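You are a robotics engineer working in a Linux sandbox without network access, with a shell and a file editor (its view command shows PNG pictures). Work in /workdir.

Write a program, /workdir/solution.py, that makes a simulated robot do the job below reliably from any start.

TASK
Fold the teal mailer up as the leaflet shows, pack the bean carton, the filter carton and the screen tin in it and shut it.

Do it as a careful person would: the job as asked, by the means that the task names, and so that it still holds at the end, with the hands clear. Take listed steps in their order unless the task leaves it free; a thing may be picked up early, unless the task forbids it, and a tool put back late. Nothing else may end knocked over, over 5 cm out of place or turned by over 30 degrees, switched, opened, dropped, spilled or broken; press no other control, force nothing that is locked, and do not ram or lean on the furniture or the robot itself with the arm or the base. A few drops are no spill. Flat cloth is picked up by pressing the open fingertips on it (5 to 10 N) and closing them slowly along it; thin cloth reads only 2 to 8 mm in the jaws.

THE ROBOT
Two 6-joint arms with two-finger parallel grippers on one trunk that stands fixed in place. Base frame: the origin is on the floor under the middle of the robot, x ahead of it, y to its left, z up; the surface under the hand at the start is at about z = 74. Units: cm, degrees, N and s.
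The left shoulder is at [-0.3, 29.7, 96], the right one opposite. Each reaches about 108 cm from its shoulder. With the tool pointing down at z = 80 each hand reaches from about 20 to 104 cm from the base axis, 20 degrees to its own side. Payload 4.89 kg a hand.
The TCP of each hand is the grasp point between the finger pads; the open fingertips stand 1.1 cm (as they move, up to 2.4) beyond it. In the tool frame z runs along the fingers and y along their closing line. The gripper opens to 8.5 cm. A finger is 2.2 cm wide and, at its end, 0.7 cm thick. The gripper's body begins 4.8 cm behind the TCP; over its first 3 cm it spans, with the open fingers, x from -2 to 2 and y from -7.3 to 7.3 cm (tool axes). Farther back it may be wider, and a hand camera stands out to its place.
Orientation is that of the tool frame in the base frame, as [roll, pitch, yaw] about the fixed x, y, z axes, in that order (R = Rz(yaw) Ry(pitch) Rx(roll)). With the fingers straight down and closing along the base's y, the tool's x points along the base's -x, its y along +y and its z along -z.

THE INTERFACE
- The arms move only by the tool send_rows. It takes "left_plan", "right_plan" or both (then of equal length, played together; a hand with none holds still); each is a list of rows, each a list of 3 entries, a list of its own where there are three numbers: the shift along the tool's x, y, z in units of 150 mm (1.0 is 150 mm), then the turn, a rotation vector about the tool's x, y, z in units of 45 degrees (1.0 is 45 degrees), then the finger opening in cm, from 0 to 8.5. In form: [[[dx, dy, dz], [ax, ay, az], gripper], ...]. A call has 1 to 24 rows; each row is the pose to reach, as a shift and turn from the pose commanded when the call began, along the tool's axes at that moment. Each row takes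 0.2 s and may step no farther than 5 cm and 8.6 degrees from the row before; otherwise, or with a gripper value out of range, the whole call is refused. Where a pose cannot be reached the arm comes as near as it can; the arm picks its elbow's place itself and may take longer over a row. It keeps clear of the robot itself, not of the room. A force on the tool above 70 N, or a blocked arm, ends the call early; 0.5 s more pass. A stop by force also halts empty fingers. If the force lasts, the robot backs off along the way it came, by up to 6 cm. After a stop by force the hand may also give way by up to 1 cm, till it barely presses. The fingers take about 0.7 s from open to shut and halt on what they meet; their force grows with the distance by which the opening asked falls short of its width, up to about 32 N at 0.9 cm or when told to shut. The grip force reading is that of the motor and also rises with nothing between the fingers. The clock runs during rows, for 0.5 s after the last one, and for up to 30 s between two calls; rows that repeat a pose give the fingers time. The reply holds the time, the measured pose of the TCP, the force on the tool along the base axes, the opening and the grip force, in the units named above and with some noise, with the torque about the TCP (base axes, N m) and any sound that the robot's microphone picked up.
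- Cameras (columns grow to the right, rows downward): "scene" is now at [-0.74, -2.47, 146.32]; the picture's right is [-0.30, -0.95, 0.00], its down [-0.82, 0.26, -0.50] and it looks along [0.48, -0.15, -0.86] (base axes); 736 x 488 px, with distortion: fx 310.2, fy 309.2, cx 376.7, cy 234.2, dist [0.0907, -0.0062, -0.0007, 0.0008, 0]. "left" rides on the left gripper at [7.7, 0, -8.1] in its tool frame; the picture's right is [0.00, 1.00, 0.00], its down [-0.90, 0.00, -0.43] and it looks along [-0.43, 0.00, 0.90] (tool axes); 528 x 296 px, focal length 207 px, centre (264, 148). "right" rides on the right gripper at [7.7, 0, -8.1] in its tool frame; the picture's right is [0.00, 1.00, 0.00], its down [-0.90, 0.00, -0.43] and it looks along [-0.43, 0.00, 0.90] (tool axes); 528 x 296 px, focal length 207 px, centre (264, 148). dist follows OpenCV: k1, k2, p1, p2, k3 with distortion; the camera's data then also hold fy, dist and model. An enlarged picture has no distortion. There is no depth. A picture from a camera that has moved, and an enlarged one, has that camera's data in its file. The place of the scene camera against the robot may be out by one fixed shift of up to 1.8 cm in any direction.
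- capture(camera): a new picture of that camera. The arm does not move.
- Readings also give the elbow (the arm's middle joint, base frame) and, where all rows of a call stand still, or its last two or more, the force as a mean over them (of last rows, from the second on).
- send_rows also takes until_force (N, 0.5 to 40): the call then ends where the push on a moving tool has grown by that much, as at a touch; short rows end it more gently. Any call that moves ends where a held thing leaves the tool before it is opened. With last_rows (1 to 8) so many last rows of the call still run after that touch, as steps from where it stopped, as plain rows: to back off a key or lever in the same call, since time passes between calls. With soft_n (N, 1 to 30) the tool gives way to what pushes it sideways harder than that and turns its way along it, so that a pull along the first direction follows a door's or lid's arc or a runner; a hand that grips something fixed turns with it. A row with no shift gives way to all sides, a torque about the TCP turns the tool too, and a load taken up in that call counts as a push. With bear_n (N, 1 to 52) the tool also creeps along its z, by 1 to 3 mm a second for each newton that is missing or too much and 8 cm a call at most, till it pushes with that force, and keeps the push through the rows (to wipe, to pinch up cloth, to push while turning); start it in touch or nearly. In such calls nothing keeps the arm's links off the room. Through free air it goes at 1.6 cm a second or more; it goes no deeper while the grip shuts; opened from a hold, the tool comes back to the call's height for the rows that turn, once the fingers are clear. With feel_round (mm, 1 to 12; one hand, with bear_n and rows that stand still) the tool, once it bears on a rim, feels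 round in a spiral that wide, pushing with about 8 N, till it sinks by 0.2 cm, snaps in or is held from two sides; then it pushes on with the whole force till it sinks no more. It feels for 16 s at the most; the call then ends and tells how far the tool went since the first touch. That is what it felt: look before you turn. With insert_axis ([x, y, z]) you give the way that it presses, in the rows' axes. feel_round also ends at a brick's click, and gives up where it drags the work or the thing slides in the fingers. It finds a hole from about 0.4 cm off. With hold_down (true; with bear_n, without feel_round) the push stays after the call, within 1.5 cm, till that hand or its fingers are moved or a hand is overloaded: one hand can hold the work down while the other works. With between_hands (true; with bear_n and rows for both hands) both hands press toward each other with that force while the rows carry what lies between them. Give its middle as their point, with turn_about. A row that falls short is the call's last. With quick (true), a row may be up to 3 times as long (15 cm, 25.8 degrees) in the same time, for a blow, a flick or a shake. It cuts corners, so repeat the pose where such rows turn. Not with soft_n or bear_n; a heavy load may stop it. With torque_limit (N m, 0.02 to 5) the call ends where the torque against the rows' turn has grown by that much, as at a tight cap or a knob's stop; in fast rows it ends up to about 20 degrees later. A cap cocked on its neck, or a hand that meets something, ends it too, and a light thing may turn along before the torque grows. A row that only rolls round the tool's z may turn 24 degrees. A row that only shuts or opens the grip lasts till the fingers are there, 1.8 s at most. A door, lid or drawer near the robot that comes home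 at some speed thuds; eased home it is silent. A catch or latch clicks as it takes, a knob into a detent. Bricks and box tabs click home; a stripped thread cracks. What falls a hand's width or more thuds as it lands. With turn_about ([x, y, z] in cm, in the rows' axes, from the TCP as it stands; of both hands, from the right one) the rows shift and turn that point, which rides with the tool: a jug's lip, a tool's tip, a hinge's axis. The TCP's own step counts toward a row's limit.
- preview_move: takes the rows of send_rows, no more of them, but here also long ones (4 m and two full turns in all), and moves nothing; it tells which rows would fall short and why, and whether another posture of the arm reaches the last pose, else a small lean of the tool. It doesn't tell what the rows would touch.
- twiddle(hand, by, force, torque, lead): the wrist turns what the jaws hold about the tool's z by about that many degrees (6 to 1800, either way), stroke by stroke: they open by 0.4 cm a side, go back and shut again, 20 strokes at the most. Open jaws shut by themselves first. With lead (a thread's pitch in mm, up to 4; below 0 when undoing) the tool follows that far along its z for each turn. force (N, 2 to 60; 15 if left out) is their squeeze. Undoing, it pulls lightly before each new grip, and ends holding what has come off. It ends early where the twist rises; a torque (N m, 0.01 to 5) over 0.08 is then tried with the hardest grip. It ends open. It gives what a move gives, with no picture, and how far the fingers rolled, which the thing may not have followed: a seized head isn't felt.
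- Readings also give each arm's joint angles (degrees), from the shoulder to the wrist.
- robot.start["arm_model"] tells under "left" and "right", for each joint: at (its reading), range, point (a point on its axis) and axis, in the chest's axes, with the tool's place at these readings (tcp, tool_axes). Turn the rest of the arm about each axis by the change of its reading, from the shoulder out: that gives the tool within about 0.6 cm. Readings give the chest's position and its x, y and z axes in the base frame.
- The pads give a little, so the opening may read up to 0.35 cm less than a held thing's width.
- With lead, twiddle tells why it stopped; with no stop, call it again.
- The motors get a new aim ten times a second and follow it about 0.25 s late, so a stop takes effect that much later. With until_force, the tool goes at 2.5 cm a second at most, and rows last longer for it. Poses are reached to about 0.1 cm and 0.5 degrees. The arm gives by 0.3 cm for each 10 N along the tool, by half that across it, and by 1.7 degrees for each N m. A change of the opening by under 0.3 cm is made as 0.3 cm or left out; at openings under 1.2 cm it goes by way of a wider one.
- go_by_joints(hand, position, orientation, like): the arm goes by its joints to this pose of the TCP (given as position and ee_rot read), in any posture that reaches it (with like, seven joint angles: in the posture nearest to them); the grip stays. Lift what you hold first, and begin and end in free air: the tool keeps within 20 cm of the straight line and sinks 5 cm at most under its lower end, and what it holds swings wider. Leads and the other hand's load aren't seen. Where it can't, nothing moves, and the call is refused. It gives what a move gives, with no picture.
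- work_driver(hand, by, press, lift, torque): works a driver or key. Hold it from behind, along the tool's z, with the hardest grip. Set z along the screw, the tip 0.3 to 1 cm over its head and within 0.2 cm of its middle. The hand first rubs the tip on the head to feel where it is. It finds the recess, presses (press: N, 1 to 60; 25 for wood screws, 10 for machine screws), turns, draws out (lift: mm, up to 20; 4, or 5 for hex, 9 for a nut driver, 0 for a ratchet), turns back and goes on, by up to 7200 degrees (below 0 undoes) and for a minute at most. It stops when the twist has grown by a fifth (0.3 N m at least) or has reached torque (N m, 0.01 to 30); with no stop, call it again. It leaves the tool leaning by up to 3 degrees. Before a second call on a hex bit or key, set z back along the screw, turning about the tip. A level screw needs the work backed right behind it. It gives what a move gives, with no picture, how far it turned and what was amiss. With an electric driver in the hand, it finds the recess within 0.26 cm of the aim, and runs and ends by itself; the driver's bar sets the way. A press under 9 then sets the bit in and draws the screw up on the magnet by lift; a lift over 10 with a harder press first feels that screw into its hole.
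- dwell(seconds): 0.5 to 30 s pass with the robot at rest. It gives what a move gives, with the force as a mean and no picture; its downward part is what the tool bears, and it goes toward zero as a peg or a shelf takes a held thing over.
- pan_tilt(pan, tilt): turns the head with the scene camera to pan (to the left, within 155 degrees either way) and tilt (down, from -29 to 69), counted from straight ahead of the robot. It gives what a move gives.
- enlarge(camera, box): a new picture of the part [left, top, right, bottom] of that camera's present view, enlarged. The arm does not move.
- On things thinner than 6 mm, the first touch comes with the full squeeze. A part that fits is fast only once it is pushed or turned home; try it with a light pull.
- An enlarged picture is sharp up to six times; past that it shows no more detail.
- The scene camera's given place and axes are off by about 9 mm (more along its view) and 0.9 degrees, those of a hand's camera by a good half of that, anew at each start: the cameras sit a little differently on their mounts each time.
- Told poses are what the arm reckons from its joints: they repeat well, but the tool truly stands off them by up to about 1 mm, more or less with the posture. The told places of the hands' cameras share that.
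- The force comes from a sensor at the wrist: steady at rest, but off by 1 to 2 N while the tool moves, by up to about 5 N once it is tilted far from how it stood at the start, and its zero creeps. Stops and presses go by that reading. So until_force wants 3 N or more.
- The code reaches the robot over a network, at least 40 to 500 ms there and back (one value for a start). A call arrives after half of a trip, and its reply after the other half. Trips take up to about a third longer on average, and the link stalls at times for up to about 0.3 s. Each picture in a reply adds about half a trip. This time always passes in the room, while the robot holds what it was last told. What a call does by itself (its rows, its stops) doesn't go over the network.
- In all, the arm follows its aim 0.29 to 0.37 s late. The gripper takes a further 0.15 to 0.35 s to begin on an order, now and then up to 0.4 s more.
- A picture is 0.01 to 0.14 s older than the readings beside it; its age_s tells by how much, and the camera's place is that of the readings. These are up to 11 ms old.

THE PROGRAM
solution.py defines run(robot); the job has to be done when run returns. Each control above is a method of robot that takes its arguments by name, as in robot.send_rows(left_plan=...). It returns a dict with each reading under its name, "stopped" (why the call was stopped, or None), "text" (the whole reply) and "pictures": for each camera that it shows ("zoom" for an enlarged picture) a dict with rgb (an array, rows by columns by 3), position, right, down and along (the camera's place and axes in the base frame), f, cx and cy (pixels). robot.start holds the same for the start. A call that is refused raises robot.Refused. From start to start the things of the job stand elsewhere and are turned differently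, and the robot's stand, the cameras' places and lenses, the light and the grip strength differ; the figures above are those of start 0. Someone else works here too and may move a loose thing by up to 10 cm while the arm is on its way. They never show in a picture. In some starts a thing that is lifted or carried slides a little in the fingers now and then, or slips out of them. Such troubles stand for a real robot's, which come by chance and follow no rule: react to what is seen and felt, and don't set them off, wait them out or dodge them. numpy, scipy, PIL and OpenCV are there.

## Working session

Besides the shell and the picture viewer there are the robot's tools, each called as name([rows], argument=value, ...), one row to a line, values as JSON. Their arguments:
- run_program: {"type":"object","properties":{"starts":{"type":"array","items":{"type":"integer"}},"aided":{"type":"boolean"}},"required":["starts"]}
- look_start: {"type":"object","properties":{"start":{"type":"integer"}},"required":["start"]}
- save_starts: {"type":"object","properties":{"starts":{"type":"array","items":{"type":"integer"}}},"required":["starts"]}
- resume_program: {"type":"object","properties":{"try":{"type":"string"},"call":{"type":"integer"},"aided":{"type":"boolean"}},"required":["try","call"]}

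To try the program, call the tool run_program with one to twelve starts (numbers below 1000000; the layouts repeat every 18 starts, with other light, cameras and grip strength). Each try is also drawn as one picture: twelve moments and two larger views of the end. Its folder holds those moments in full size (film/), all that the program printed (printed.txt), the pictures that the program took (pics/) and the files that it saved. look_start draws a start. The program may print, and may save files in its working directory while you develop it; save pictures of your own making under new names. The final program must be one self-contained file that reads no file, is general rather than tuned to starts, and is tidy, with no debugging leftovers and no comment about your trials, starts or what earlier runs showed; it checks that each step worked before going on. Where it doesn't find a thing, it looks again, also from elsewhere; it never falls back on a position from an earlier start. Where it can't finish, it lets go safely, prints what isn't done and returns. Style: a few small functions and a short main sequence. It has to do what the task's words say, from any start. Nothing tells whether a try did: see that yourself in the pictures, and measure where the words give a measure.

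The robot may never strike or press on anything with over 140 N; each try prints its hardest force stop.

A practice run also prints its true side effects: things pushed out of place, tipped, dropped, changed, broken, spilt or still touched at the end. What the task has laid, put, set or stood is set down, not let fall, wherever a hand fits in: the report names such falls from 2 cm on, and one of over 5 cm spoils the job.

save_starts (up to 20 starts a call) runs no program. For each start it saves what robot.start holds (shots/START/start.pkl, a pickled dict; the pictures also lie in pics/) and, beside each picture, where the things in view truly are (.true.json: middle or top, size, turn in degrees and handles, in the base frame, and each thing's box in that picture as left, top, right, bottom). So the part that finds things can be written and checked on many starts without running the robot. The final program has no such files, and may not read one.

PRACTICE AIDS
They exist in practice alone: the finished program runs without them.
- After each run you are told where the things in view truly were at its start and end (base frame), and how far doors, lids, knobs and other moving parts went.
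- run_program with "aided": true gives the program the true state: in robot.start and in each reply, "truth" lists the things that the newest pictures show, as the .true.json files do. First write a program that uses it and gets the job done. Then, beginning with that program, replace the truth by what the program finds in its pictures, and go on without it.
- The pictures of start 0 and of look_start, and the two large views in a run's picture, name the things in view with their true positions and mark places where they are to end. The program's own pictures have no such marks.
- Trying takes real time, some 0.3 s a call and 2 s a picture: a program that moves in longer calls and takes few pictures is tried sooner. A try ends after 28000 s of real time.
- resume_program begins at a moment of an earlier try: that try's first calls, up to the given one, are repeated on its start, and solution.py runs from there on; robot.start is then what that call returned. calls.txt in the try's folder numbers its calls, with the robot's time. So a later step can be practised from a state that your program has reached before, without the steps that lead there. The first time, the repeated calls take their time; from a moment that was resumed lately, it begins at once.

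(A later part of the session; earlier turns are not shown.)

run_program(starts=[200,201,202,203,204,205,206,207,208])

```text
start 200: the program ran to its end; ended at 580 s after 339 calls; force stops 0; side effects: none; picture: runs/066_start200/film.png
truly, at the start (base frame, cm): teal mailer middle [34.7, 18.6, 74.1], turned -75.0 degrees; bean carton middle [39.2, -23.6, 74.9], turned 177.0 degrees; teal mailer inside top [35.1, 18.7, 74.3], turned -75.0 degrees; filter carton middle [53.9, -15.2, 74.8], turned 84.0 degrees; screen tin middle [39.6, -15.6, 74.8], turned -104.0 degrees; brew glass middle [55.1, -33.5, 79.0], turned -90.0 degrees; water tank middle [55.1, -42.7, 79.6], turned -90.0 degrees; glass rack middle [55.1, -38.1, 75.7], turned -90.0 degrees; coffee flask middle [45.1, -33.6, 77.9], turned -90.0 degrees; teal mailer lid middle [53.0, 23.6, 74.1], turned to -0.0 degrees (shut 90.0, open 0.0); teal mailer tuck flap middle [61.7, 26.0, 74.1], turned to -0.0 degrees (shut 90.0, open 0.0); teal mailer right lid wing middle [56.0, 12.6, 74.1], turned to 0.0 degrees (shut 90.0, open 0.0); mailer leaflet middle [83.1, 21.6, 87.3], turned -90.0 degrees; teal mailer back wall middle [44.0, 21.1, 74.1], turned to -0.0 degrees (shut 90.0, open 0.0); teal mailer left lid wing middle [50.0, 34.6, 74.1], turned to 0.0 degrees (shut 90.0, open 0.0); drip sieve middle [45.1, -43.1, 74.7], turned -90.0 degrees
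truly, at the end (base frame, cm): teal mailer middle [45.2, 23.8, 74.1], turned -80.0 degrees; teal mailer left wall top middle [43.6, 33.2, 81.5], turned to 81.7 degrees (shut 90.0, open 0.0); teal mailer right wall top middle [46.8, 14.4, 81.5], turned to 82.2 degrees (shut 90.0, open 0.0); teal mailer left lid wing middle [43.9, 32.1, 78.5], turned to 95.8 degrees (shut 90.0, open 0.0); teal mailer right lid wing middle [46.8, 15.6, 78.5], turned to 96.3 degrees (shut 90.0, open 0.0); teal mailer left outer wall middle [43.5, 33.5, 77.8], turned to 89.7 degrees (shut 90.0, open 0.0); teal mailer right outer wall middle [46.9, 14.1, 77.8], turned to 89.7 degrees (shut 90.0, open 0.0); teal mailer left inner wall middle [43.7, 32.8, 78.0], turned to 97.7 degrees (shut 90.0, open 0.0); teal mailer right inner wall middle [46.7, 14.8, 77.9], turned to 97.2 degrees (shut 90.0, open 0.0); teal mailer right front ear middle [43.5, 13.9, 77.7], turned to 89.5 degrees (shut 90.0, open 0.0); teal mailer lid middle [45.2, 23.8, 81.2], turned to 91.3 degrees (shut 90.0, open 0.0); teal mailer back wall middle [50.9, 24.8, 77.8], turned to 91.0 degrees (shut 90.0, open 0.0); teal mailer tuck flap middle [39.6, 22.9, 77.7], turned to 88.4 degrees (shut 90.0, open 0.0); teal mailer front wall middle [39.3, 22.8, 77.8], turned to 89.3 degrees (shut 90.0, open 0.0); mailer leaflet middle [83.1, 21.6, 87.3], turned -90.0 degrees
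truly, parts that move: teal mailer lid turns from 90 (shut) to 0 (open) degrees: -0 at the start, -64.4 to 91.3 on the way, 91.3 at the end; teal mailer tuck flap turns from 90 (shut) to 0 (open) degrees: -0 at the start, -1.2 to 118.8 on the way, 88.4 at the end; teal mailer right lid wing turns from 90 (shut) to 0 (open) degrees: 0 at the start, 0 to 162.6 on the way, 96.3 at the end; teal mailer back wall turns from 90 (shut) to 0 (open) degrees: -0 at the start, -0 to 147.7 on the way, 91 at the end; teal mailer left lid wing turns from 90 (shut) to 0 (open) degrees: 0 at the start, 0 to 162.4 on the way, 95.8 at the end; teal mailer left wall top turns from 90 (shut) to 0 (open) degrees: 0 at the start, 0 to 99.5 on the way, 81.7 at the end; teal mailer right wall top turns from 90 (shut) to 0 (open) degrees: 0 at the start, 0 to 98.9 on the way, 82.2 at the end; teal mailer left outer wall turns from 90 (shut) to 0 (open) degrees: -0 at the start, -0 to 90.2 on the way, 89.7 at the end

start 201: the program ran to its end; ended at 636 s after 356 calls; force stops 0; side effects: none; picture: runs/066_start201/film.png
truly, at the start (base frame, cm): teal mailer middle [53.8, 15.4, 74.1], turned -69.0 degrees; bean carton middle [47.4, -15.2, 74.9], turned 57.0 degrees; teal mailer inside top [54.1, 15.6, 74.3], turned -69.0 degrees; filter carton middle [66.7, -15.6, 74.8], turned -120.0 degrees; screen tin middle [73.6, 0.4, 74.8], turned 102.0 degrees; brew glass middle [70.1, -28.5, 79.0], turned -90.0 degrees; water tank middle [70.1, -37.7, 79.6], turned -90.0 degrees; coffee flask middle [60.1, -28.6, 77.9], turned -90.0 degrees; glass rack middle [70.1, -33.1, 75.7], turned -90.0 degrees; teal mailer back wall middle [62.7, 18.9, 74.1], turned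 to -0.0 degrees (shut 90.0, open 0.0); teal mailer left back ear middle [58.1, 30.2, 74.1], turned to 0.0 degrees (shut 90.0, open 0.0); teal mailer left outer wall middle [48.9, 28.0, 74.1], turned to -0.0 degrees (shut 90.0, open 0.0); teal mailer left lid wing middle [67.3, 33.0, 74.1], turned to 0.0 degrees (shut 90.0, open 0.0); teal mailer lid middle [71.4, 22.3, 74.1], turned to -0.0 degrees (shut 90.0, open 0.0); teal mailer left wall top middle [47.4, 31.7, 74.1], turned to 0.0 degrees (shut 90.0, open 0.0); drip sieve middle [60.1, -38.1, 74.7], turned -90.0 degrees
truly, at the end (base frame, cm): teal mailer middle [53.0, 14.8, 74.1], turned -76.0 degrees; teal mailer left wall top middle [50.7, 24.1, 81.5], turned to 81.8 degrees (shut 90.0, open 0.0); teal mailer right wall top middle [55.3, 5.6, 81.5], turned to 81.1 degrees (shut 90.0, open 0.0); teal mailer left lid wing middle [51.1, 22.9, 78.5], turned to 97.5 degrees (shut 90.0, open 0.0); teal mailer left outer wall middle [50.6, 24.4, 77.8], turned to 89.7 degrees (shut 90.0, open 0.0); teal mailer left inner wall middle [50.8, 23.7, 78.0], turned to 97.6 degrees (shut 90.0, open 0.0); teal mailer right lid wing middle [55.2, 6.7, 78.5], turned to 95.9 degrees (shut 90.0, open 0.0); teal mailer right outer wall middle [55.3, 5.3, 77.8], turned to 89.7 degrees (shut 90.0, open 0.0); teal mailer right inner wall middle [55.2, 5.9, 78.0], turned to 98.2 degrees (shut 90.0, open 0.0); teal mailer lid middle [53.0, 14.8, 81.2], turned to 91.3 degrees (shut 90.0, open 0.0); teal mailer back wall middle [58.6, 16.2, 77.8], turned to 91.0 degrees (shut 90.0, open 0.0); teal mailer tuck flap middle [47.5, 13.5, 77.7], turned to 88.4 degrees (shut 90.0, open 0.0); teal mailer front wall middle [47.2, 13.4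, 77.8], turned to 89.3 degrees (shut 90.0, open 0.0); coffee flask middle [60.1, -28.6, 77.9], turned -90.0 degrees; brew glass middle [70.1, -28.5, 79.0], turned -90.0 degrees; flask funnel middle [50.1, -28.6, 74.8], turned -90.0 degrees
truly, parts that move: teal mailer back wall turns from 90 (shut) to 0 (open) degrees: -0 at the start, -0 to 146.3 on the way, 91 at the end; teal mailer left back ear turns from 90 (shut) to 0 (open) degrees: 0 at the start, -27 to 136.3 on the way, 89.5 at the end; teal mailer left outer wall turns from 90 (shut) to 0 (open) degrees: -0 at the start, -0 to 90.3 on the way, 89.7 at the end; teal mailer left lid wing turns from 90 (shut) to 0 (open) degrees: 0 at the start, -0.1 to 164.6 on the way, 97.5 at the end; teal mailer lid turns from 90 (shut) to 0 (open) degrees: -0 at the start, -63.5 to 91.3 on the way, 91.3 at the end; teal mailer left wall top turns from 90 (shut) to 0 (open) degrees: 0 at the start, 0 to 99.7 on the way, 81.8 at the end; teal mailer right wall top turns from 90 (shut) to 0 (open) degrees: 0 at the start, -0.1 to 99 on the way, 81.1 at the end; teal mailer right outer wall turns from 90 (shut) to 0 (open) degrees: -0 at the start, -0 to 90.3 on the way, 89.7 at the end

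start 202: the program ran to its end; ended at 651 s after 400 calls; force stops 0; side effects: none; picture: runs/066_start202/film.png
truly, at the start (base frame, cm): teal mailer middle [34.3, 27.3, 74.1], turned -115.0 degrees; bean carton middle [40.9, -12.6, 74.9], turned -8.0 degrees; teal mailer inside top [34.7, 27.2, 74.3], turned -115.0 degrees; filter carton middle [58.6, 0.2, 74.8], turned 89.0 degrees; screen tin middle [45.8, -2.4, 74.8], turned -130.0 degrees; teal mailer left inner wall middle [43.4, 46.7, 74.1], turned to 0.0 degrees (shut 90.0, open 0.0); teal mailer left wall top middle [41.7, 43.2, 74.1], turned to 0.0 degrees (shut 90.0, open 0.0); teal mailer right lid wing middle [46.7, 9.0, 74.1], turned to 0.0 degrees (shut 90.0, open 0.0); teal mailer left back ear middle [48.0, 34.4, 74.1], turned to 0.0 degrees (shut 90.0, open 0.0); teal mailer left outer wall middle [40.0, 39.6, 74.1], turned to -0.0 degrees (shut 90.0, open 0.0); teal mailer tuck flap middle [59.7, 15.5, 74.1], turned to -0.0 degrees (shut 90.0, open 0.0); brew glass middle [50.1, -28.5, 79.0], turned -90.0 degrees; teal mailer left lid wing middle [56.3, 29.7, 74.1], turned to 0.0 degrees (shut 90.0, open 0.0); teal mailer lid middle [51.5, 19.3, 74.1], turned to -0.0 degrees (shut 90.0, open 0.0); teal mailer left front ear middle [30.9, 42.3, 74.1], turned to -0.0 degrees (shut 90.0, open 0.0); teal mailer right back ear middle [37.7, 12.3, 74.1], turned to 0.0 degrees (shut 90.0, open 0.0)
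truly, at the end (base frame, cm): teal mailer left wall top middle [45.9, 37.0, 81.5], turned to 82.8 degrees (shut 90.0, open 0.0); teal mailer right wall top middle [45.0, 18.0, 81.5], turned to 81.3 degrees (shut 90.0, open 0.0); teal mailer left lid wing middle [46.0, 35.9, 78.5], turned to 96.1 degrees (shut 90.0, open 0.0); teal mailer left outer wall middle [45.9, 37.3, 77.8], turned to 89.7 degrees (shut 90.0, open 0.0); teal mailer left inner wall middle [45.9, 36.6, 77.9], turned to 96.6 degrees (shut 90.0, open 0.0); teal mailer right lid wing middle [45.2, 19.1, 78.5], turned to 96.5 degrees (shut 90.0, open 0.0); teal mailer right outer wall middle [45.0, 17.7, 77.8], turned to 89.7 degrees (shut 90.0, open 0.0); teal mailer right inner wall middle [45.0, 18.4, 78.0], turned to 98.1 degrees (shut 90.0, open 0.0); teal mailer right front ear middle [41.7, 18.2, 77.7], turned to 89.5 degrees (shut 90.0, open 0.0); teal mailer lid middle [45.5, 27.5, 81.2], turned to 91.3 degrees (shut 90.0, open 0.0); teal mailer back wall middle [51.3, 27.2, 77.8], turned to 91.0 degrees (shut 90.0, open 0.0); teal mailer tuck flap middle [39.8, 27.8, 77.7], turned to 88.4 degrees (shut 90.0, open 0.0); teal mailer front wall middle [39.5, 27.8, 77.8], turned to 89.3 degrees (shut 90.0, open 0.0); mailer leaflet middle [77.7, 20.3, 87.3], turned -90.0 degrees; brew glass middle [50.1, -28.5, 79.0], turned -90.0 degrees
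truly, parts that move: teal mailer left inner wall turns from 90 (shut) to 0 (open) degrees: 0 at the start, -0.1 to 98.8 on the way, 96.6 at the end; teal mailer left wall top turns from 90 (shut) to 0 (open) degrees: 0 at the start, -0.1 to 99.6 on the way, 82.8 at the end; teal mailer right lid wing turns from 90 (shut) to 0 (open) degrees: 0 at the start, -0.2 to 162.7 on the way, 96.5 at the end; teal mailer left back ear turns from 90 (shut) to 0 (open) degrees: 0 at the start, -28.3 to 135.4 on the way, 89.5 at the end; teal mailer left outer wall turns from 90 (shut) to 0 (open) degrees: -0 at the start, -0 to 90.3 on the way, 89.7 at the end; teal mailer tuck flap turns from 90 (shut) to 0 (open) degrees: -0 at the start, -0.7 to 119.5 on the way, 88.4 at the end; teal mailer left lid wing turns from 90 (shut) to 0 (open) degrees: 0 at the start, -0.3 to 162.6 on the way, 96.1 at the end; teal mailer lid turns from 90 (shut) to 0 (open) degrees: -0 at the start, -65.3 to 91.3 on the way, 91.3 at the end
the front wall did not come up: trying again

start 203: the program ran to its end; ended at 604 s after 335 calls; force stops 0; side effects: none; picture: runs/066_start203/film.png
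truly, at the start (base frame, cm): teal mailer middle [56.6, 9.1, 74.1], turned -64.0 degrees; bean carton middle [43.6, -14.4, 74.9], turned 15.0 degrees; teal mailer inside top [57.0, 9.3, 74.3], turned -64.0 degrees; filter carton middle [54.2, -24.0, 74.8], turned -99.0 degrees; screen tin middle [78.5, -19.7, 74.8], turned -76.0 degrees; brew glass middle [70.1, -38.5, 79.0], turned -90.0 degrees; coffee flask middle [60.1, -38.6, 77.9], turned -90.0 degrees; water tank middle [70.1, -47.7, 79.6], turned -90.0 degrees; glass rack middle [70.1, -43.1, 75.7], turned -90.0 degrees; flask funnel middle [50.1, -38.6, 74.8], turned -90.0 degrees; teal mailer left outer wall middle [50.6, 21.2, 74.1], turned to -0.0 degrees (shut 90.0, open 0.0); teal mailer front wall middle [48.1, 4.9, 74.1], turned to -0.0 degrees (shut 90.0, open 0.0); teal mailer back wall middle [65.2, 13.4, 74.1], turned to -0.0 degrees (shut 90.0, open 0.0); teal mailer left front ear middle [42.8, 15.8, 74.1], turned to -0.0 degrees (shut 90.0, open 0.0); teal mailer left back ear middle [59.6, 24.2, 74.1], turned to 0.0 degrees (shut 90.0, open 0.0); teal mailer right inner wall middle [66.1, -10.1, 74.1], turned to 0.0 degrees (shut 90.0, open 0.0)
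truly, at the end (base frame, cm): teal mailer middle [56.0, 9.4, 74.1], turned -81.0 degrees; teal mailer left wall top middle [54.5, 18.8, 81.5], turned to 82.0 degrees (shut 90.0, open 0.0); teal mailer right wall top middle [57.4, 0.0, 81.5], turned to 82.0 degrees (shut 90.0, open 0.0); teal mailer left lid wing middle [54.8, 17.8, 78.5], turned to 95.3 degrees (shut 90.0, open 0.0); teal mailer right lid wing middle [57.4, 1.1, 78.5], turned to 96.1 degrees (shut 90.0, open 0.0); teal mailer left outer wall middle [54.4, 19.1, 77.8], turned to 89.7 degrees (shut 90.0, open 0.0); teal mailer left inner wall middle [54.6, 18.4, 77.9], turned to 97.4 degrees (shut 90.0, open 0.0); teal mailer right outer wall middle [57.5, -0.3, 77.8], turned to 89.7 degrees (shut 90.0, open 0.0); teal mailer right inner wall middle [57.4, 0.4, 77.9], turned to 97.4 degrees (shut 90.0, open 0.0); teal mailer right front ear middle [54.2, -0.5, 77.7], turned to 89.5 degrees (shut 90.0, open 0.0); teal mailer lid middle [56.0, 9.4, 81.2], turned to 91.2 degrees (shut 90.0, open 0.0); teal mailer back wall middle [61.7, 10.3, 77.8], turned to 91.0 degrees (shut 90.0, open 0.0); teal mailer tuck flap middle [50.4, 8.5, 77.7], turned to 88.4 degrees (shut 90.0, open 0.0); teal mailer front wall middle [50.1, 8.5, 77.8], turned to 89.3 degrees (shut 90.0, open 0.0); brew glass middle [70.1, -38.5, 79.0], turned -90.0 degrees; coffee flask middle [60.1, -38.6, 77.9], turned -90.0 degrees
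truly, parts that move: teal mailer left outer wall turns from 90 (shut) to 0 (open) degrees: -0 at the start, -0 to 90.3 on the way, 89.7 at the end; teal mailer front wall turns from 90 (shut) to 0 (open) degrees: -0 at the start, -0 to 145.7 on the way, 89.3 at the end; teal mailer back wall turns from 90 (shut) to 0 (open) degrees: -0 at the start, -0 to 146.3 on the way, 91 at the end; teal mailer left front ear turns from 90 (shut) to 0 (open) degrees: -0 at the start, -25.4 to 148.4 on the way, 89.5 at the end; teal mailer left back ear turns from 90 (shut) to 0 (open) degrees: 0 at the start, -27 to 134.4 on the way, 89.5 at the end; teal mailer right inner wall turns from 90 (shut) to 0 (open) degrees: 0 at the start, -0.1 to 110.1 on the way, 97.4 at the end; teal mailer right wall top turns from 90 (shut) to 0 (open) degrees: 0 at the start, -0.1 to 98.8 on the way, 82 at the end; teal mailer left wall top turns from 90 (shut) to 0 (open) degrees: 0 at the start, 0 to 99.7 on the way, 82 at the end

start 204: the program ran to its end; ended at 650 s after 339 calls; force stops 0; side effects: none; picture: runs/066_start204/film.png
truly, at the start (base frame, cm): teal mailer middle [45.7, 12.1, 74.1], turned -103.0 degrees; bean carton middle [38.2, -25.0, 74.9], turned -144.0 degrees; teal mailer inside top [46.1, 12.0, 74.3], turned -103.0 degrees; filter carton middle [56.9, -13.8, 74.8], turned -25.0 degrees; screen tin middle [51.8, -31.6, 74.8], turned 41.0 degrees; brew glass middle [60.1, -43.5, 79.0], turned -90.0 degrees; teal mailer left lid wing middle [66.6, 19.2, 74.1], turned to 0.0 degrees (shut 90.0, open 0.0); water tank middle [60.1, -52.7, 79.6], turned -90.0 degrees; teal mailer left back ear middle [57.5, 21.9, 74.1], turned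 to 0.0 degrees (shut 90.0, open 0.0); teal mailer lid middle [64.2, 8.0, 74.1], turned to -0.0 degrees (shut 90.0, open 0.0); teal mailer back wall middle [55.0, 10.0, 74.1], turned to -0.0 degrees (shut 90.0, open 0.0); glass rack middle [60.1, -48.1, 75.7], turned -90.0 degrees; coffee flask middle [50.1, -43.6, 77.9], turned -90.0 degrees; teal mailer tuck flap middle [73.0, 6.0, 74.1], turned to -0.0 degrees (shut 90.0, open 0.0); teal mailer left outer wall middle [48.6, 25.3, 74.1], turned to -0.0 degrees (shut 90.0, open 0.0); teal mailer left wall top middle [49.5, 29.2, 74.1], turned to 0.0 degrees (shut 90.0, open 0.0)
truly, at the end (base frame, cm): teal mailer middle [45.2, 12.8, 74.1], turned -96.0 degrees; bean carton middle [45.4, 12.8, 75.2], turned 174.0 degrees; teal mailer inside top [45.6, 12.8, 74.3], turned -96.0 degrees; filter carton middle [45.0, 12.8, 77.0], turned -6.0 degrees; screen tin middle [44.7, 12.9, 78.7], turned 39.0 degrees; teal mailer right lid wing middle [50.8, 3.8, 87.7], turned to 96.7 degrees (shut 90.0, open 0.0); teal mailer left lid wing middle [52.6, 20.4, 87.7], turned to 98.0 degrees (shut 90.0, open 0.0); teal mailer tuck flap middle [55.0, 11.7, 93.8], turned to 69.1 degrees (shut 90.0, open 0.0); teal mailer left wall top middle [46.2, 22.3, 81.5], turned to 81.2 degrees (shut 90.0, open 0.0); teal mailer right wall top middle [44.2, 3.3, 81.5], turned to 82.0 degrees (shut 90.0, open 0.0); teal mailer lid middle [54.0, 11.8, 86.3], turned to -31.7 degrees (shut 90.0, open 0.0); teal mailer left outer wall middle [46.2, 22.6, 77.8], turned to 89.7 degrees (shut 90.0, open 0.0); teal mailer right outer wall middle [44.1, 3.0, 77.8], turned to 89.7 degrees (shut 90.0, open 0.0); teal mailer left inner wall middle [46.2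, 21.9, 78.0], turned to 98.2 degrees (shut 90.0, open 0.0); teal mailer right inner wall middle [44.2, 3.7, 77.9], turned to 97.4 degrees (shut 90.0, open 0.0); teal mailer right front ear middle [40.9, 3.7, 77.7], turned to 89.5 degrees (shut 90.0, open 0.0)
truly, parts that move: teal mailer left lid wing turns from 90 (shut) to 0 (open) degrees: 0 at the start, 0 to 165.2 on the way, 98 at the end; teal mailer left back ear turns from 90 (shut) to 0 (open) degrees: 0 at the start, -27.5 to 136.2 on the way, 89.5 at the end; teal mailer lid turns from 90 (shut) to 0 (open) degrees: -0 at the start, -63.9 to 24.1 on the way, -31.7 at the end; teal mailer back wall turns from 90 (shut) to 0 (open) degrees: -0 at the start, -0 to 146.5 on the way, 90.1 at the end; teal mailer tuck flap turns from 90 (shut) to 0 (open) degrees: -0 at the start, -0.5 to 119.6 on the way, 69.1 at the end; teal mailer left outer wall turns from 90 (shut) to 0 (open) degrees: -0 at the start, -0 to 90.3 on the way, 89.7 at the end; teal mailer left wall top turns from 90 (shut) to 0 (open) degrees: 0 at the start, -0.1 to 99.7 on the way, 81.2 at the end; teal mailer left inner wall turns from 90 (shut) to 0 (open) degrees: 0 at the start, -0.1 to 102.5 on the way, 98.2 at the end

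start 205: the program ran to its end; ended at 594 s after 354 calls; force stops 0; side effects: none; picture: runs/066_start205/film.png
truly, at the start (base frame, cm): teal mailer middle [38.2, 20.2, 74.1], turned -83.0 degrees; bean carton middle [40.9, -14.2, 74.9], turned 86.0 degrees; teal mailer inside top [38.6, 20.3, 74.3], turned -83.0 degrees; filter carton middle [51.4, -10.6, 74.8], turned 126.0 degrees; screen tin middle [55.3, 4.6, 74.8], turned -23.0 degrees; brew glass middle [55.1, -23.5, 79.0], turned -90.0 degrees; teal mailer left lid wing middle [55.5, 33.9, 74.1], turned to 0.0 degrees (shut 90.0, open 0.0); coffee flask middle [45.1, -23.6, 77.9], turned -90.0 degrees; water tank middle [55.1, -32.7, 79.6], turned -90.0 degrees; mailer leaflet middle [82.7, 25.0, 87.3], turned -92.0 degrees; glass rack middle [55.1, -28.1, 75.7], turned -90.0 degrees; teal mailer left back ear middle [46.0, 33.4, 74.1], turned to 0.0 degrees (shut 90.0, open 0.0); teal mailer tuck flap middle [65.9, 23.7, 74.1], turned to -0.0 degrees (shut 90.0, open 0.0); teal mailer lid middle [57.0, 22.6, 74.1], turned to -0.0 degrees (shut 90.0, open 0.0); drip sieve middle [45.1, -33.1, 74.7], turned -90.0 degrees; flask funnel middle [35.1, -23.6, 74.8], turned -90.0 degrees
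truly, at the end (base frame, cm): teal mailer middle [45.0, 24.4, 74.1], turned -78.0 degrees; teal mailer left wall top middle [43.1, 33.8, 81.5], turned to 81.7 degrees (shut 90.0, open 0.0); teal mailer right wall top middle [47.0, 15.1, 81.5], turned to 81.3 degrees (shut 90.0, open 0.0); teal mailer left lid wing middle [43.5, 32.6, 78.5], turned to 97.5 degrees (shut 90.0, open 0.0); teal mailer right lid wing middle [46.9, 16.2, 78.5], turned to 95.8 degrees (shut 90.0, open 0.0); teal mailer left outer wall middle [43.1, 34.1, 77.8], turned to 89.7 degrees (shut 90.0, open 0.0); teal mailer left inner wall middle [43.2, 33.4, 78.0], turned to 97.7 degrees (shut 90.0, open 0.0); teal mailer right outer wall middle [47.0, 14.8, 77.8], turned to 89.7 degrees (shut 90.0, open 0.0); teal mailer right inner wall middle [46.9, 15.5, 78.0], turned to 98.1 degrees (shut 90.0, open 0.0); teal mailer right front ear middle [43.7, 14.4, 77.7], turned to 89.5 degrees (shut 90.0, open 0.0); teal mailer lid middle [45.1, 24.4, 81.2], turned to 91.3 degrees (shut 90.0, open 0.0); teal mailer back wall middle [50.8, 25.6, 77.8], turned to 91.0 degrees (shut 90.0, open 0.0); teal mailer tuck flap middle [39.5, 23.3, 77.7], turned to 88.4 degrees (shut 90.0, open 0.0); teal mailer front wall middle [39.2, 23.2, 77.8], turned to 89.3 degrees (shut 90.0, open 0.0); brew glass middle [55.1, -23.5, 79.0], turned -90.0 degrees; coffee flask middle [45.1, -23.6, 77.9], turned -90.0 degrees
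truly, parts that move: teal mailer left lid wing turns from 90 (shut) to 0 (open) degrees: 0 at the start, -0.4 to 164.6 on the way, 97.5 at the end; teal mailer left back ear turns from 90 (shut) to 0 (open) degrees: 0 at the start, -29 to 136.8 on the way, 89.5 at the end; teal mailer tuck flap turns from 90 (shut) to 0 (open) degrees: -0 at the start, -1 to 119.7 on the way, 88.4 at the end; teal mailer lid turns from 90 (shut) to 0 (open) degrees: -0 at the start, -65.5 to 91.3 on the way, 91.3 at the end; teal mailer right inner wall turns from 90 (shut) to 0 (open) degrees: 0 at the start, 0 to 110.7 on the way, 98.1 at the end; teal mailer right wall top turns from 90 (shut) to 0 (open) degrees: 0 at the start, 0 to 98.8 on the way, 81.3 at the end; teal mailer left wall top turns from 90 (shut) to 0 (open) degrees: 0 at the start, 0 to 99.7 on the way, 81.7 at the end; teal mailer left outer wall turns from 90 (shut) to 0 (open) degrees: -0 at the start, -0 to 90.3 on the way, 89.7 at the end

start 206: the program ran to its end; ended at 627 s after 355 calls; force stops 0; side effects: none; picture: runs/066_start206/film.png
truly, at the start (base frame, cm): teal mailer middle [44.0, 18.3, 74.1], turned -86.0 degrees; bean carton middle [43.5, -20.1, 74.9], turned -97.0 degrees; teal mailer inside top [44.4, 18.3, 74.3], turned -86.0 degrees; filter carton middle [73.5, -4.7, 74.8], turned 121.0 degrees; screen tin middle [61.2, -12.9, 74.8], turned 45.0 degrees; brew glass middle [65.1, -33.5, 79.0], turned -90.0 degrees; teal mailer lid middle [62.9, 19.5, 74.1], turned to -0.0 degrees (shut 90.0, open 0.0); teal mailer left lid wing middle [62.1, 30.9, 74.1], turned to 0.0 degrees (shut 90.0, open 0.0); coffee flask middle [55.1, -33.6, 77.9], turned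 -90.0 degrees; teal mailer tuck flap middle [71.9, 20.1, 74.1], turned to -0.0 degrees (shut 90.0, open 0.0); teal mailer back wall middle [53.5, 18.9, 74.1], turned to -0.0 degrees (shut 90.0, open 0.0); teal mailer left back ear middle [52.6, 31.0, 74.1], turned to 0.0 degrees (shut 90.0, open 0.0); teal mailer right lid wing middle [63.6, 8.1, 74.1], turned to 0.0 degrees (shut 90.0, open 0.0); glass rack middle [65.1, -38.1, 75.7], turned -90.0 degrees; water tank middle [65.1, -42.7, 79.6], turned -90.0 degrees; flask funnel middle [45.1, -33.6, 74.8], turned -90.0 degrees
truly, at the end (base frame, cm): teal mailer middle [45.5, 19.7, 74.1], turned -85.0 degrees; teal mailer right wall top middle [46.4, 10.2, 81.5], turned to 81.3 degrees (shut 90.0, open 0.0); teal mailer left wall top middle [44.6, 29.2, 81.5], turned to 81.1 degrees (shut 90.0, open 0.0); teal mailer right lid wing middle [46.5, 11.3, 78.5], turned to 96.4 degrees (shut 90.0, open 0.0); teal mailer left lid wing middle [44.9, 28.0, 78.5], turned to 97.6 degrees (shut 90.0, open 0.0); teal mailer right outer wall middle [46.5, 9.9, 77.8], turned to 89.7 degrees (shut 90.0, open 0.0); teal mailer left outer wall middle [44.6, 29.5, 77.8], turned to 89.7 degrees (shut 90.0, open 0.0); teal mailer right inner wall middle [46.4, 10.6, 78.0], turned to 98.1 degrees (shut 90.0, open 0.0); teal mailer left inner wall middle [44.7, 28.8, 78.0], turned to 98.2 degrees (shut 90.0, open 0.0); teal mailer right front ear middle [43.2, 9.9, 77.7], turned to 89.5 degrees (shut 90.0, open 0.0); teal mailer lid middle [45.6, 19.7, 81.2], turned to 91.3 degrees (shut 90.0, open 0.0); teal mailer back wall middle [51.3, 20.2, 77.8], turned to 91.0 degrees (shut 90.0, open 0.0); teal mailer front wall middle [39.6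, 19.1, 77.8], turned to 89.3 degrees (shut 90.0, open 0.0); teal mailer tuck flap middle [39.9, 19.2, 77.7], turned to 88.4 degrees (shut 90.0, open 0.0); coffee flask middle [55.1, -33.6, 77.9], turned -90.0 degrees
truly, parts that move: teal mailer lid turns from 90 (shut) to 0 (open) degrees: -0 at the start, -65.3 to 91.3 on the way, 91.3 at the end; teal mailer left lid wing turns from 90 (shut) to 0 (open) degrees: 0 at the start, 0 to 164.6 on the way, 97.6 at the end; teal mailer tuck flap turns from 90 (shut) to 0 (open) degrees: -0 at the start, -0.8 to 119.9 on the way, 88.4 at the end; teal mailer back wall turns from 90 (shut) to 0 (open) degrees: -0 at the start, -0 to 147.2 on the way, 91 at the end; teal mailer left back ear turns from 90 (shut) to 0 (open) degrees: 0 at the start, -27.9 to 131.7 on the way, 89.5 at the end; teal mailer right lid wing turns from 90 (shut) to 0 (open) degrees: 0 at the start, -0.2 to 162.2 on the way, 96.4 at the end; teal mailer left wall top turns from 90 (shut) to 0 (open) degrees: 0 at the start, 0 to 99.7 on the way, 81.1 at the end; teal mailer right wall top turns from 90 (shut) to 0 (open) degrees: 0 at the start, 0 to 99.2 on the way, 81.3 at the end

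start 207: the program ran to its end; ended at 636 s after 355 calls; force stops 0; side effects: none; picture: runs/066_start207/film.png
truly, at the start (base frame, cm): teal mailer middle [37.0, 11.6, 74.1], turned -82.0 degrees; bean carton middle [50.0, -21.1, 74.9], turned 169.0 degrees; teal mailer inside top [37.4, 11.7, 74.3], turned -82.0 degrees; filter carton middle [47.6, -30.1, 74.8], turned 164.0 degrees; screen tin middle [34.4, -24.4, 74.8], turned -154.0 degrees; brew glass middle [60.1, -38.5, 79.0], turned -90.0 degrees; teal mailer lid middle [55.7, 14.4, 74.1], turned to -0.0 degrees (shut 90.0, open 0.0); teal mailer right lid wing middle [57.4, 3.1, 74.1], turned to 0.0 degrees (shut 90.0, open 0.0); teal mailer back wall middle [46.4, 13.0, 74.1], turned to -0.0 degrees (shut 90.0, open 0.0); coffee flask middle [50.1, -38.6, 77.9], turned -90.0 degrees; teal mailer tuck flap middle [64.6, 15.7, 74.1], turned to -0.0 degrees (shut 90.0, open 0.0); teal mailer right back ear middle [48.1, 1.0, 74.1], turned to 0.0 degrees (shut 90.0, open 0.0); water tank middle [60.1, -47.7, 79.6], turned -90.0 degrees; teal mailer left lid wing middle [54.0, 25.7, 74.1], turned to 0.0 degrees (shut 90.0, open 0.0); glass rack middle [60.1, -43.1, 75.7], turned -90.0 degrees; teal mailer left back ear middle [44.5, 25.0, 74.1], turned to 0.0 degrees (shut 90.0, open 0.0)
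truly, at the end (base frame, cm): teal mailer middle [45.0, 16.2, 74.1], turned -81.0 degrees; teal mailer left wall top middle [43.4, 25.6, 81.5], turned to 82.4 degrees (shut 90.0, open 0.0); teal mailer right wall top middle [46.5, 6.8, 81.5], turned to 81.7 degrees (shut 90.0, open 0.0); teal mailer left lid wing middle [43.7, 24.5, 78.5], turned to 95.4 degrees (shut 90.0, open 0.0); teal mailer right lid wing middle [46.5, 7.8, 78.5], turned to 93.9 degrees (shut 90.0, open 0.0); teal mailer left outer wall middle [43.4, 25.9, 77.8], turned to 89.7 degrees (shut 90.0, open 0.0); teal mailer right outer wall middle [46.6, 6.5, 77.8], turned to 89.7 degrees (shut 90.0, open 0.0); teal mailer left inner wall middle [43.5, 25.2, 77.9], turned to 96.9 degrees (shut 90.0, open 0.0); teal mailer right inner wall middle [46.4, 7.2, 78.0], turned to 97.7 degrees (shut 90.0, open 0.0); teal mailer right front ear middle [43.2, 6.3, 77.7], turned to 89.5 degrees (shut 90.0, open 0.0); teal mailer lid middle [45.0, 16.2, 81.2], turned to 91.3 degrees (shut 90.0, open 0.0); teal mailer back wall middle [50.7, 17.1, 77.8], turned to 91.0 degrees (shut 90.0, open 0.0); teal mailer tuck flap middle [39.4, 15.3, 77.7], turned to 88.4 degrees (shut 90.0, open 0.0); teal mailer front wall middle [39.1, 15.2, 77.8], turned to 89.3 degrees (shut 90.0, open 0.0)
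truly, parts that move: teal mailer lid turns from 90 (shut) to 0 (open) degrees: -0 at the start, -64.1 to 91.3 on the way, 91.3 at the end; teal mailer right lid wing turns from 90 (shut) to 0 (open) degrees: 0 at the start, -0.1 to 162.9 on the way, 93.9 at the end; teal mailer back wall turns from 90 (shut) to 0 (open) degrees: -0 at the start, -0 to 147.6 on the way, 91 at the end; teal mailer tuck flap turns from 90 (shut) to 0 (open) degrees: -0 at the start, -1.2 to 119 on the way, 88.4 at the end; teal mailer right back ear turns from 90 (shut) to 0 (open) degrees: 0 at the start, -29.4 to 135.4 on the way, 89.5 at the end; teal mailer left lid wing turns from 90 (shut) to 0 (open) degrees: 0 at the start, 0 to 164.9 on the way, 95.4 at the end; teal mailer left back ear turns from 90 (shut) to 0 (open) degrees: 0 at the start, -29.4 to 135.2 on the way, 89.5 at the end; teal mailer left wall top turns from 90 (shut) to 0 (open) degrees: 0 at the start, 0 to 99.7 on the way, 82.4 at the end

start 208: the program ran to its end; ended at 652 s after 338 calls; force stops 0; side effects: none; picture: runs/066_start208/film.png
truly, at the start (base frame, cm): teal mailer middle [45.3, 8.1, 74.1], turned -72.0 degrees; bean carton middle [39.1, -22.9, 74.9], turned -86.0 degrees; teal mailer inside top [45.7, 8.2, 74.3], turned -72.0 degrees; filter carton middle [71.4, -19.0, 74.8], turned -48.0 degrees; screen tin middle [49.2, -32.4, 74.8], turned -113.0 degrees; coffee flask middle [55.1, -43.6, 77.9], turned -90.0 degrees; brew glass middle [65.1, -43.5, 79.0], turned -90.0 degrees; flask funnel middle [45.1, -43.6, 74.8], turned -90.0 degrees; teal mailer right inner wall middle [52.0, -12.2, 74.1], turned to 0.0 degrees (shut 90.0, open 0.0); teal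 mailer back wall middle [54.4, 11.1, 74.1], turned to -0.0 degrees (shut 90.0, open 0.0); glass rack middle [65.1, -48.1, 75.7], turned -90.0 degrees; water tank middle [65.1, -52.7, 79.6], turned -90.0 degrees; teal mailer lid middle [63.3, 14.0, 74.1], turned to -0.0 degrees (shut 90.0, open 0.0); teal mailer left back ear middle [50.5, 22.6, 74.1], turned to 0.0 degrees (shut 90.0, open 0.0); teal mailer right wall top middle [50.7, -8.5, 74.1], turned to 0.0 degrees (shut 90.0, open 0.0); drip sieve middle [55.1, -53.1, 74.7], turned -90.0 degrees
truly, at the end (base frame, cm): teal mailer left wall top middle [42.5, 17.4, 81.5], turned to 82.0 degrees (shut 90.0, open 0.0); teal mailer right wall top middle [47.1, -1.1, 81.5], turned to 81.2 degrees (shut 90.0, open 0.0); teal mailer left lid wing middle [42.9, 16.3, 78.5], turned to 96.2 degrees (shut 90.0, open 0.0); teal mailer right lid wing middle [46.9, 0.0, 78.5], turned to 96.2 degrees (shut 90.0, open 0.0); teal mailer left outer wall middle [42.4, 17.7, 77.8], turned to 89.7 degrees (shut 90.0, open 0.0); teal mailer right outer wall middle [47.1, -1.4, 77.8], turned to 89.7 degrees (shut 90.0, open 0.0); teal mailer left inner wall middle [42.6, 17.0, 77.9], turned to 97.4 degrees (shut 90.0, open 0.0); teal mailer right inner wall middle [47.0, -0.7, 78.0], turned to 98.1 degrees (shut 90.0, open 0.0); teal mailer lid middle [44.8, 8.1, 81.2], turned to 91.3 degrees (shut 90.0, open 0.0); teal mailer back wall middle [50.5, 9.5, 77.8], turned to 91.0 degrees (shut 90.0, open 0.0); teal mailer tuck flap middle [39.3, 6.8, 77.7], turned to 88.4 degrees (shut 90.0, open 0.0); teal mailer front wall middle [39.0, 6.7, 77.8], turned to 89.3 degrees (shut 90.0, open 0.0); coffee flask middle [55.1, -43.6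, 77.9], turned -90.0 degrees; brew glass middle [65.1, -43.5, 79.0], turned -90.0 degrees; flask funnel middle [45.1, -43.6, 74.8], turned -90.0 degrees
truly, parts that move: teal mailer right inner wall turns from 90 (shut) to 0 (open) degrees: 0 at the start, 0 to 110.2 on the way, 98.1 at the end; teal mailer back wall turns from 90 (shut) to 0 (open) degrees: -0 at the start, -0 to 147.4 on the way, 91 at the end; teal mailer lid turns from 90 (shut) to 0 (open) degrees: -0 at the start, -63.6 to 91.3 on the way, 91.3 at the end; teal mailer left back ear turns from 90 (shut) to 0 (open) degrees: 0 at the start, -28.6 to 136.5 on the way, 89.5 at the end; teal mailer right wall top turns from 90 (shut) to 0 (open) degrees: 0 at the start, 0 to 99 on the way, 81.2 at the end; teal mailer left wall top turns from 90 (shut) to 0 (open) degrees: 0 at the start, 0 to 99.7 on the way, 82 at the end; teal mailer right outer wall turns from 90 (shut) to 0 (open) degrees: -0 at the start, -0 to 90.3 on the way, 89.7 at the end; teal mailer left inner wall turns from 90 (shut) to 0 (open) degrees: 0 at the start, 0 to 108.6 on the way, 97.4 at the end
```

```bash
cd /workdir; ls; ls runs | tail -15; wc -l src/*; cat src/f_pack.py; cat src/g_main.py
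```

```text
__pycache__
dev
pics
runs
shots
solution.py
src
start0
060_start86
061_start84
062_start84
063_start84
064_start84
065_start84
066_start200
066_start201
066_start202
066_start203
066_start204
066_start205
066_start206
066_start207
066_start208
   61 src/a2_poses.py
   68 src/a_head.py
   35 src/b_things.py
  114 src/c_eyes.py
  183 src/d_rig.py
  406 src/e_fold.py
  188 src/f_pack.py
   29 src/g_main.py
   38 src/z_debug.py
 1122 total
# ---------------------------------------------------------------- packing

STACK = 0.5
CARRY = 9.5


def find_item(rig, item, guess, span):
    """The item's place on the table outside the mailer, or None."""
    views = [rig.zoom(guess, span + 6), rig.look('right')]
    place, seen = refine(views, item.shape, search(views, item.shape, guess, span, item.half_turn, 15), passes=(1.0, 0.7, 0.5))
    note(rig, f'{item.name} {place} seen {seen:.0f}', item.name)  # DBG
    outside = np.abs((place - rig.place)[:3] @ turn(Z, rig.place[3]))[:2] > (7, 11)
    return place if seen > 14 and outside.any() else None


def look_for(rig, item):
    """Look over the table beside and before the mailer, from several places if need be."""
    for x, y in ((0, -26), (14, -26), (-8, -36), (10, -40), (-8, -14)):
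        rig.go('right', tips_at((x, y, 26), DOWN, 8.5))
        place = find_item(rig, item, np.r_[placed((4, -26, 0), rig.place), rig.place[3]], 32)
        if place is not None:
            return place
    raise Missed(f'the {item.name} is not in sight')


def grasp_of(rig, item, place, other=0):
    """Fingers across the item's width; other grasps lie along a carton or round the tin."""
    yaw, along = ((place[3] - rig.place[3] + 90) % 180 - 90, 1.5 * other) if item.half_turn else (60 * other, 0)
    pose = tips_at(place[:3] + 0.3 * Z, turn(Z, rig.place[3] + yaw) @ DOWN, item.width, dx=along)
    return opened(rig.from_base(pose), item.width + 1.4)


def holds(rig, item):
    return abs(rig.gap('right') - item.width) < 0.6


def crowding(rig, view, grasp):
    """How much of the table under the hand's wide ends and its camera is taken up, in coarse steps."""
    spots = [spot for a in range(-2, 3) for b in range(5, 9) for spot in ((a, b, 0), (a, -b, 0), (b + 1, a, 0))]
    table = placed((grasp.at + spots @ grasp.axes.T) * (1, 1, 0), rig.place)
    return (view.shows('wood', view.project(table)[0]) < 0).sum() // 6


def pick_up(rig, item):
    place, view = look_for(rig, item), rig.look('right')
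    note(rig, f'crowding {[crowding(rig, view, grasp_of(rig, item, place, other)) for other in (0, 1, -1)]}')  # DBG
    for other in sorted((0, 1, -1), key=lambda other: crowding(rig, view, grasp_of(rig, item, place, other))):
        for _ in range(4):
            rig.go('right', moved(grasp_of(rig, item, place, other), 9 * Z))
            earlier, place = place, find_item(rig, item, place, 13)
            need(place is not None, f'the {item.name} is out of sight')
            if np.linalg.norm((place - earlier)[:2]) < 2:
                break
        grasp = grasp_of(rig, item, place, other)
        rig.go('right', moved(grasp, 7 * Z), moved(grasp, 4.5 * Z))
        if not rig.go('right', grasp, until_force=6):
            rig.grip('right', item.width - 1)
            return need(holds(rig, item), f'the fingers missed the {item.name}')
        rig.go('right', moved(grasp, 9 * Z))
    raise Missed(f'the fingers find no room at the {item.name}')


def over_stack(item, height, x=STACK, y=0.0):
    return opened(tips_at((x, y, height + 0.3), DOWN, item.width), item.width - 1)


def seat_in_hand(rig, item):
    """How far the held item's middle lies beyond the fingers, toward the lid."""
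    expected = np.r_[rig.told['right'].at - (tip_reach(item.width) + 0.3) * Z, rig.place[3]]
    views = [rig.look('right')]
    place, seen = refine(views, item.shape, search(views, item.shape, expected, 3, 0, 1), slack=(2, 0.3, 0.3, 2), passes=(1.0, 0.6, 0.4))
    note(rig, f'in hand {turn(Z, -rig.place[3]) @ (place - expected)[:3]} {place[3] - expected[3]:.1f} seen {seen:.0f}', item.name)  # DBG
    return (place - expected)[:3] @ turn(Z, rig.place[3]) @ X if seen > 13 else 0.0


def lower_onto_stack(rig, item):
    """Tells whether the item has come to rest below the rim, still in the fingers."""
    x = STACK - seat_in_hand(rig, item)
    rig.go('right', over_stack(item, CARRY, x))
    rig.go('right', over_stack(item, -0.5, x), until_force=4)
    return holds(rig, item) and rig.now('right').at[2] < over_stack(item, 7 - item.height).at[2]


def spot_in_mailer(rig, item):
    """Look down into the mailer: the middle of what is seen of the item there, or None."""
    rig.go('right', opened(over_stack(item, CARRY + 2, STACK - 1), 7.5))
    view, spots = rig.look('right'), np.array([(x, y, 3.5) for x in range(-5, 6) for y in range(-8, 9)])
    seen = spots[view.shows(item.shape.colour, view.project(placed(spots, rig.place))[0]) > 0]
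    note(rig, f'area {len(seen)} {seen.mean(0) if len(seen) else None}', item.name)  # DBG
    return seen.mean(0) if len(seen) > 8 else None


def fish_out(rig, item):
    """Grasp the item if it has fallen into the mailer, on end or flat. Tells whether the fingers hold it."""
    spot = spot_in_mailer(rig, item)
    if spot is None:
        return False
    x, y = np.clip(spot[:2], (-3.5, -1.2), (2, 1.2))
    for height in (5.7, item.level):
        rig.go('right', opened(over_stack(item, CARRY - 1, x, y), 8.5))
        rig.go('right', opened(over_stack(item, height, x, y), 8.5), until_force=5)
        rig.grip('right', item.width - 1)
        if holds(rig, item):
            return True
    return False


def put_back(rig, item, picked):
    """Set the held item down where it was picked up, and tip it flat if it stands on end."""
    rig.go('right', moved(picked, 7 * Z))
    rig.go('right', picked, until_force=4)
    on_end = rig.now('right').at[2] > picked.at[2] + 1
    let_go(rig, 'right', item.width + 1.4)
    if on_end:
        rig.go('right', *[opened(moved(picked, picked.axes @ vec(x, 0, -up)), 0) for x, up in ((6, 12), (6, 4), (-1.5, 4))], step=2)


def pack(rig, item):
    """Lay the item on the stack in the middle of the mailer, clear of the wings and the tuck flap."""
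    rig.play({hand: [watching(hand)] for hand in SIDE})
    find_mailer(rig)
    pick_up(rig, item)
    picked = rig.now('right')
    way = [moved(picked, CARRY * Z), *[over_stack(item, CARRY, x, y) for x, y in ((-13, -22), (-13, 0), (STACK - 1, 0))]]
    rig.go('right', *way)
    if holds(rig, item) and lower_onto_stack(rig, item):
        rig.grip('right', item.width + 1.2)
    elif holds(rig, item) or fish_out(rig, item):
        rig.go('right', *[moved(pose, 6 * Z) for pose in way[::-1]])
        put_back(rig, item, picked)
        raise Missed(f'the {item.name} did not lie flat in the mailer')
    packed = spot_in_mailer(rig, item) is not None
    rig.go('right', *[opened(over_stack(item, CARRY + 3, -5, y), 7.5) for y in (0, -16)])
    need(packed, f'the {item.name} slipped out of the fingers')


# ---------------------------------------------------------------- shutting

def astride_lid(angle, gap, bite=9.4, off=0.0):
    """Open fingers astride the lid's corner, the rear one on the lid's outside, that far from its hinge."""
    point = vec(5.9, 2.0, 7.45) + bite * vec(-sin(angle), 0, cos(angle)) + 0.15 * vec(cos(angle), 0, sin(angle))
    axes = lean(X, max(0, -angle), Y)
    return tips_at(point + (off - gap / 2) * np.cross(axes[:, 2], Y), axes, gap)


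def tuck_held(angle, tuck):
    """As astride_lid, with the front finger bending the tuck flap in to that angle."""
    return astride_lid(angle, 3.87 * (sin(angle) + cos(angle) * np.tan(np.radians(180 - angle - tuck))) + 0.4, 7.6)


def lid_angle(rig):
    """How far the lid leans forward from upright; each hand's camera sees its far edge against the table."""
    rig.play({hand: [watching(hand)] for hand in SIDE})
    find_mailer(rig)
    angles, seen = np.arange(-20, 91, 2), []
    for hand, side in SIDE.items():
        view = rig.look(hand)
        edge = placed([(5.9 - 9.5 * sin(angle), -8.4 * side, 7.6 + 9.5 * cos(angle)) for angle in angles], rig.place)
        seen.append(view.shows('teal', view.project(edge)[0]) > 0)
    note(rig, f'lid {["".join(".#"[int(k)] for k in s) for s in seen]}')  # DBG
    return min(angles[seen[0] & seen[1]], default=90)


def shut_lid(rig):
    angle = lid_angle(rig)
    start = min(angle - 8, 44) if angle > 0 else LID - 2
    pin = tips_at((0, -9.95, 7.6), lean(-Y, 30, -Y), 8.0, dx=-0.5)
    rig.go('right', moved(pin, vec(0, -7, 12)), moved(pin, vec(0, -2, 5)), moved(pin, Z))
    bear_down(rig, 'right', 20)
    first = astride_lid(start, 8.5, off=1.0)
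    rig.go('left', backed(first, 11), first)
    rig.go('left', *[astride_lid(angle, 8.5) for angle in np.linspace(start + 4, 48, 9)])
    need(np.linalg.norm(rig.force('left')) < 12, 'a wing of the lid lies on the rim')
    rig.go('left', astride_lid(48, 7), *[astride_lid(48, 6, bite) for bite in (9.4, 8.5, 7.6)])
    rig.go('left', tuck_held(48, 100), tuck_held(49, 113), tuck_held(50, 126))
    rig.shift('left', 0)
    for angle, tuck in ((56, 126), (62, 126), (68, 122)):
        rig.go('left', tuck_held(angle, tuck))
        need(np.linalg.norm(rig.force('left')) < 22, 'the tuck flap does not go in')
    rig.go('left', astride_lid(70, 5.5, 7.6), astride_lid(73, 7, 7.6))
    rig.go('left', astride_lid(80, 7, 7.6), astride_lid(86, 7, 7.6), until_force=15)
    bear_down(rig, 'left', 12)
    rig.wait(5)
    rig.shift('left', 9 * Z)
    rig.shift('right', vec(0, -4, 8))
    need(lid_angle(rig) > 76, 'the lid springs open')


# ---------------------------------------------------------------- the job

def attempt(rig, step, *arguments):
    """Do a step; where it misses, stand clear and do it again."""
    for tries_left in (3, 2, 1, 0):
        note(rig, f'== {step.__name__} {arguments and getattr(arguments[0], "name", arguments[0])}', True)  # DBG
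        try:
            return step(rig, *arguments)
        except Missed as why:
            note(rig, f'MISSED {why}', True)  # DBG
            if not tries_left:
                raise
            print(f'{why}: trying again')
            stand_clear(rig)


def run(robot):
    rig = Rig(robot)
    steps = [(survey,), (fold_front,), (fold_back,), (fold_ears, 'left'), (fold_ears, 'right'),
             (fold_right_side,), (fold_left_side,), (fold_tuck,), (fold_wing, 'left'), (fold_wing, 'right'),
             *[(pack, item) for item in ITEMS], (shut_lid,)]
    steps = resume(rig, steps)  # DBG
    try:
        for step in steps:
            attempt(rig, *step)
    except (Missed, robot.Refused) as why:
        print(f'The mailer is not packed and shut: {why}')
        stand_clear(rig)
    note(rig, 'END', True)  # DBG
```

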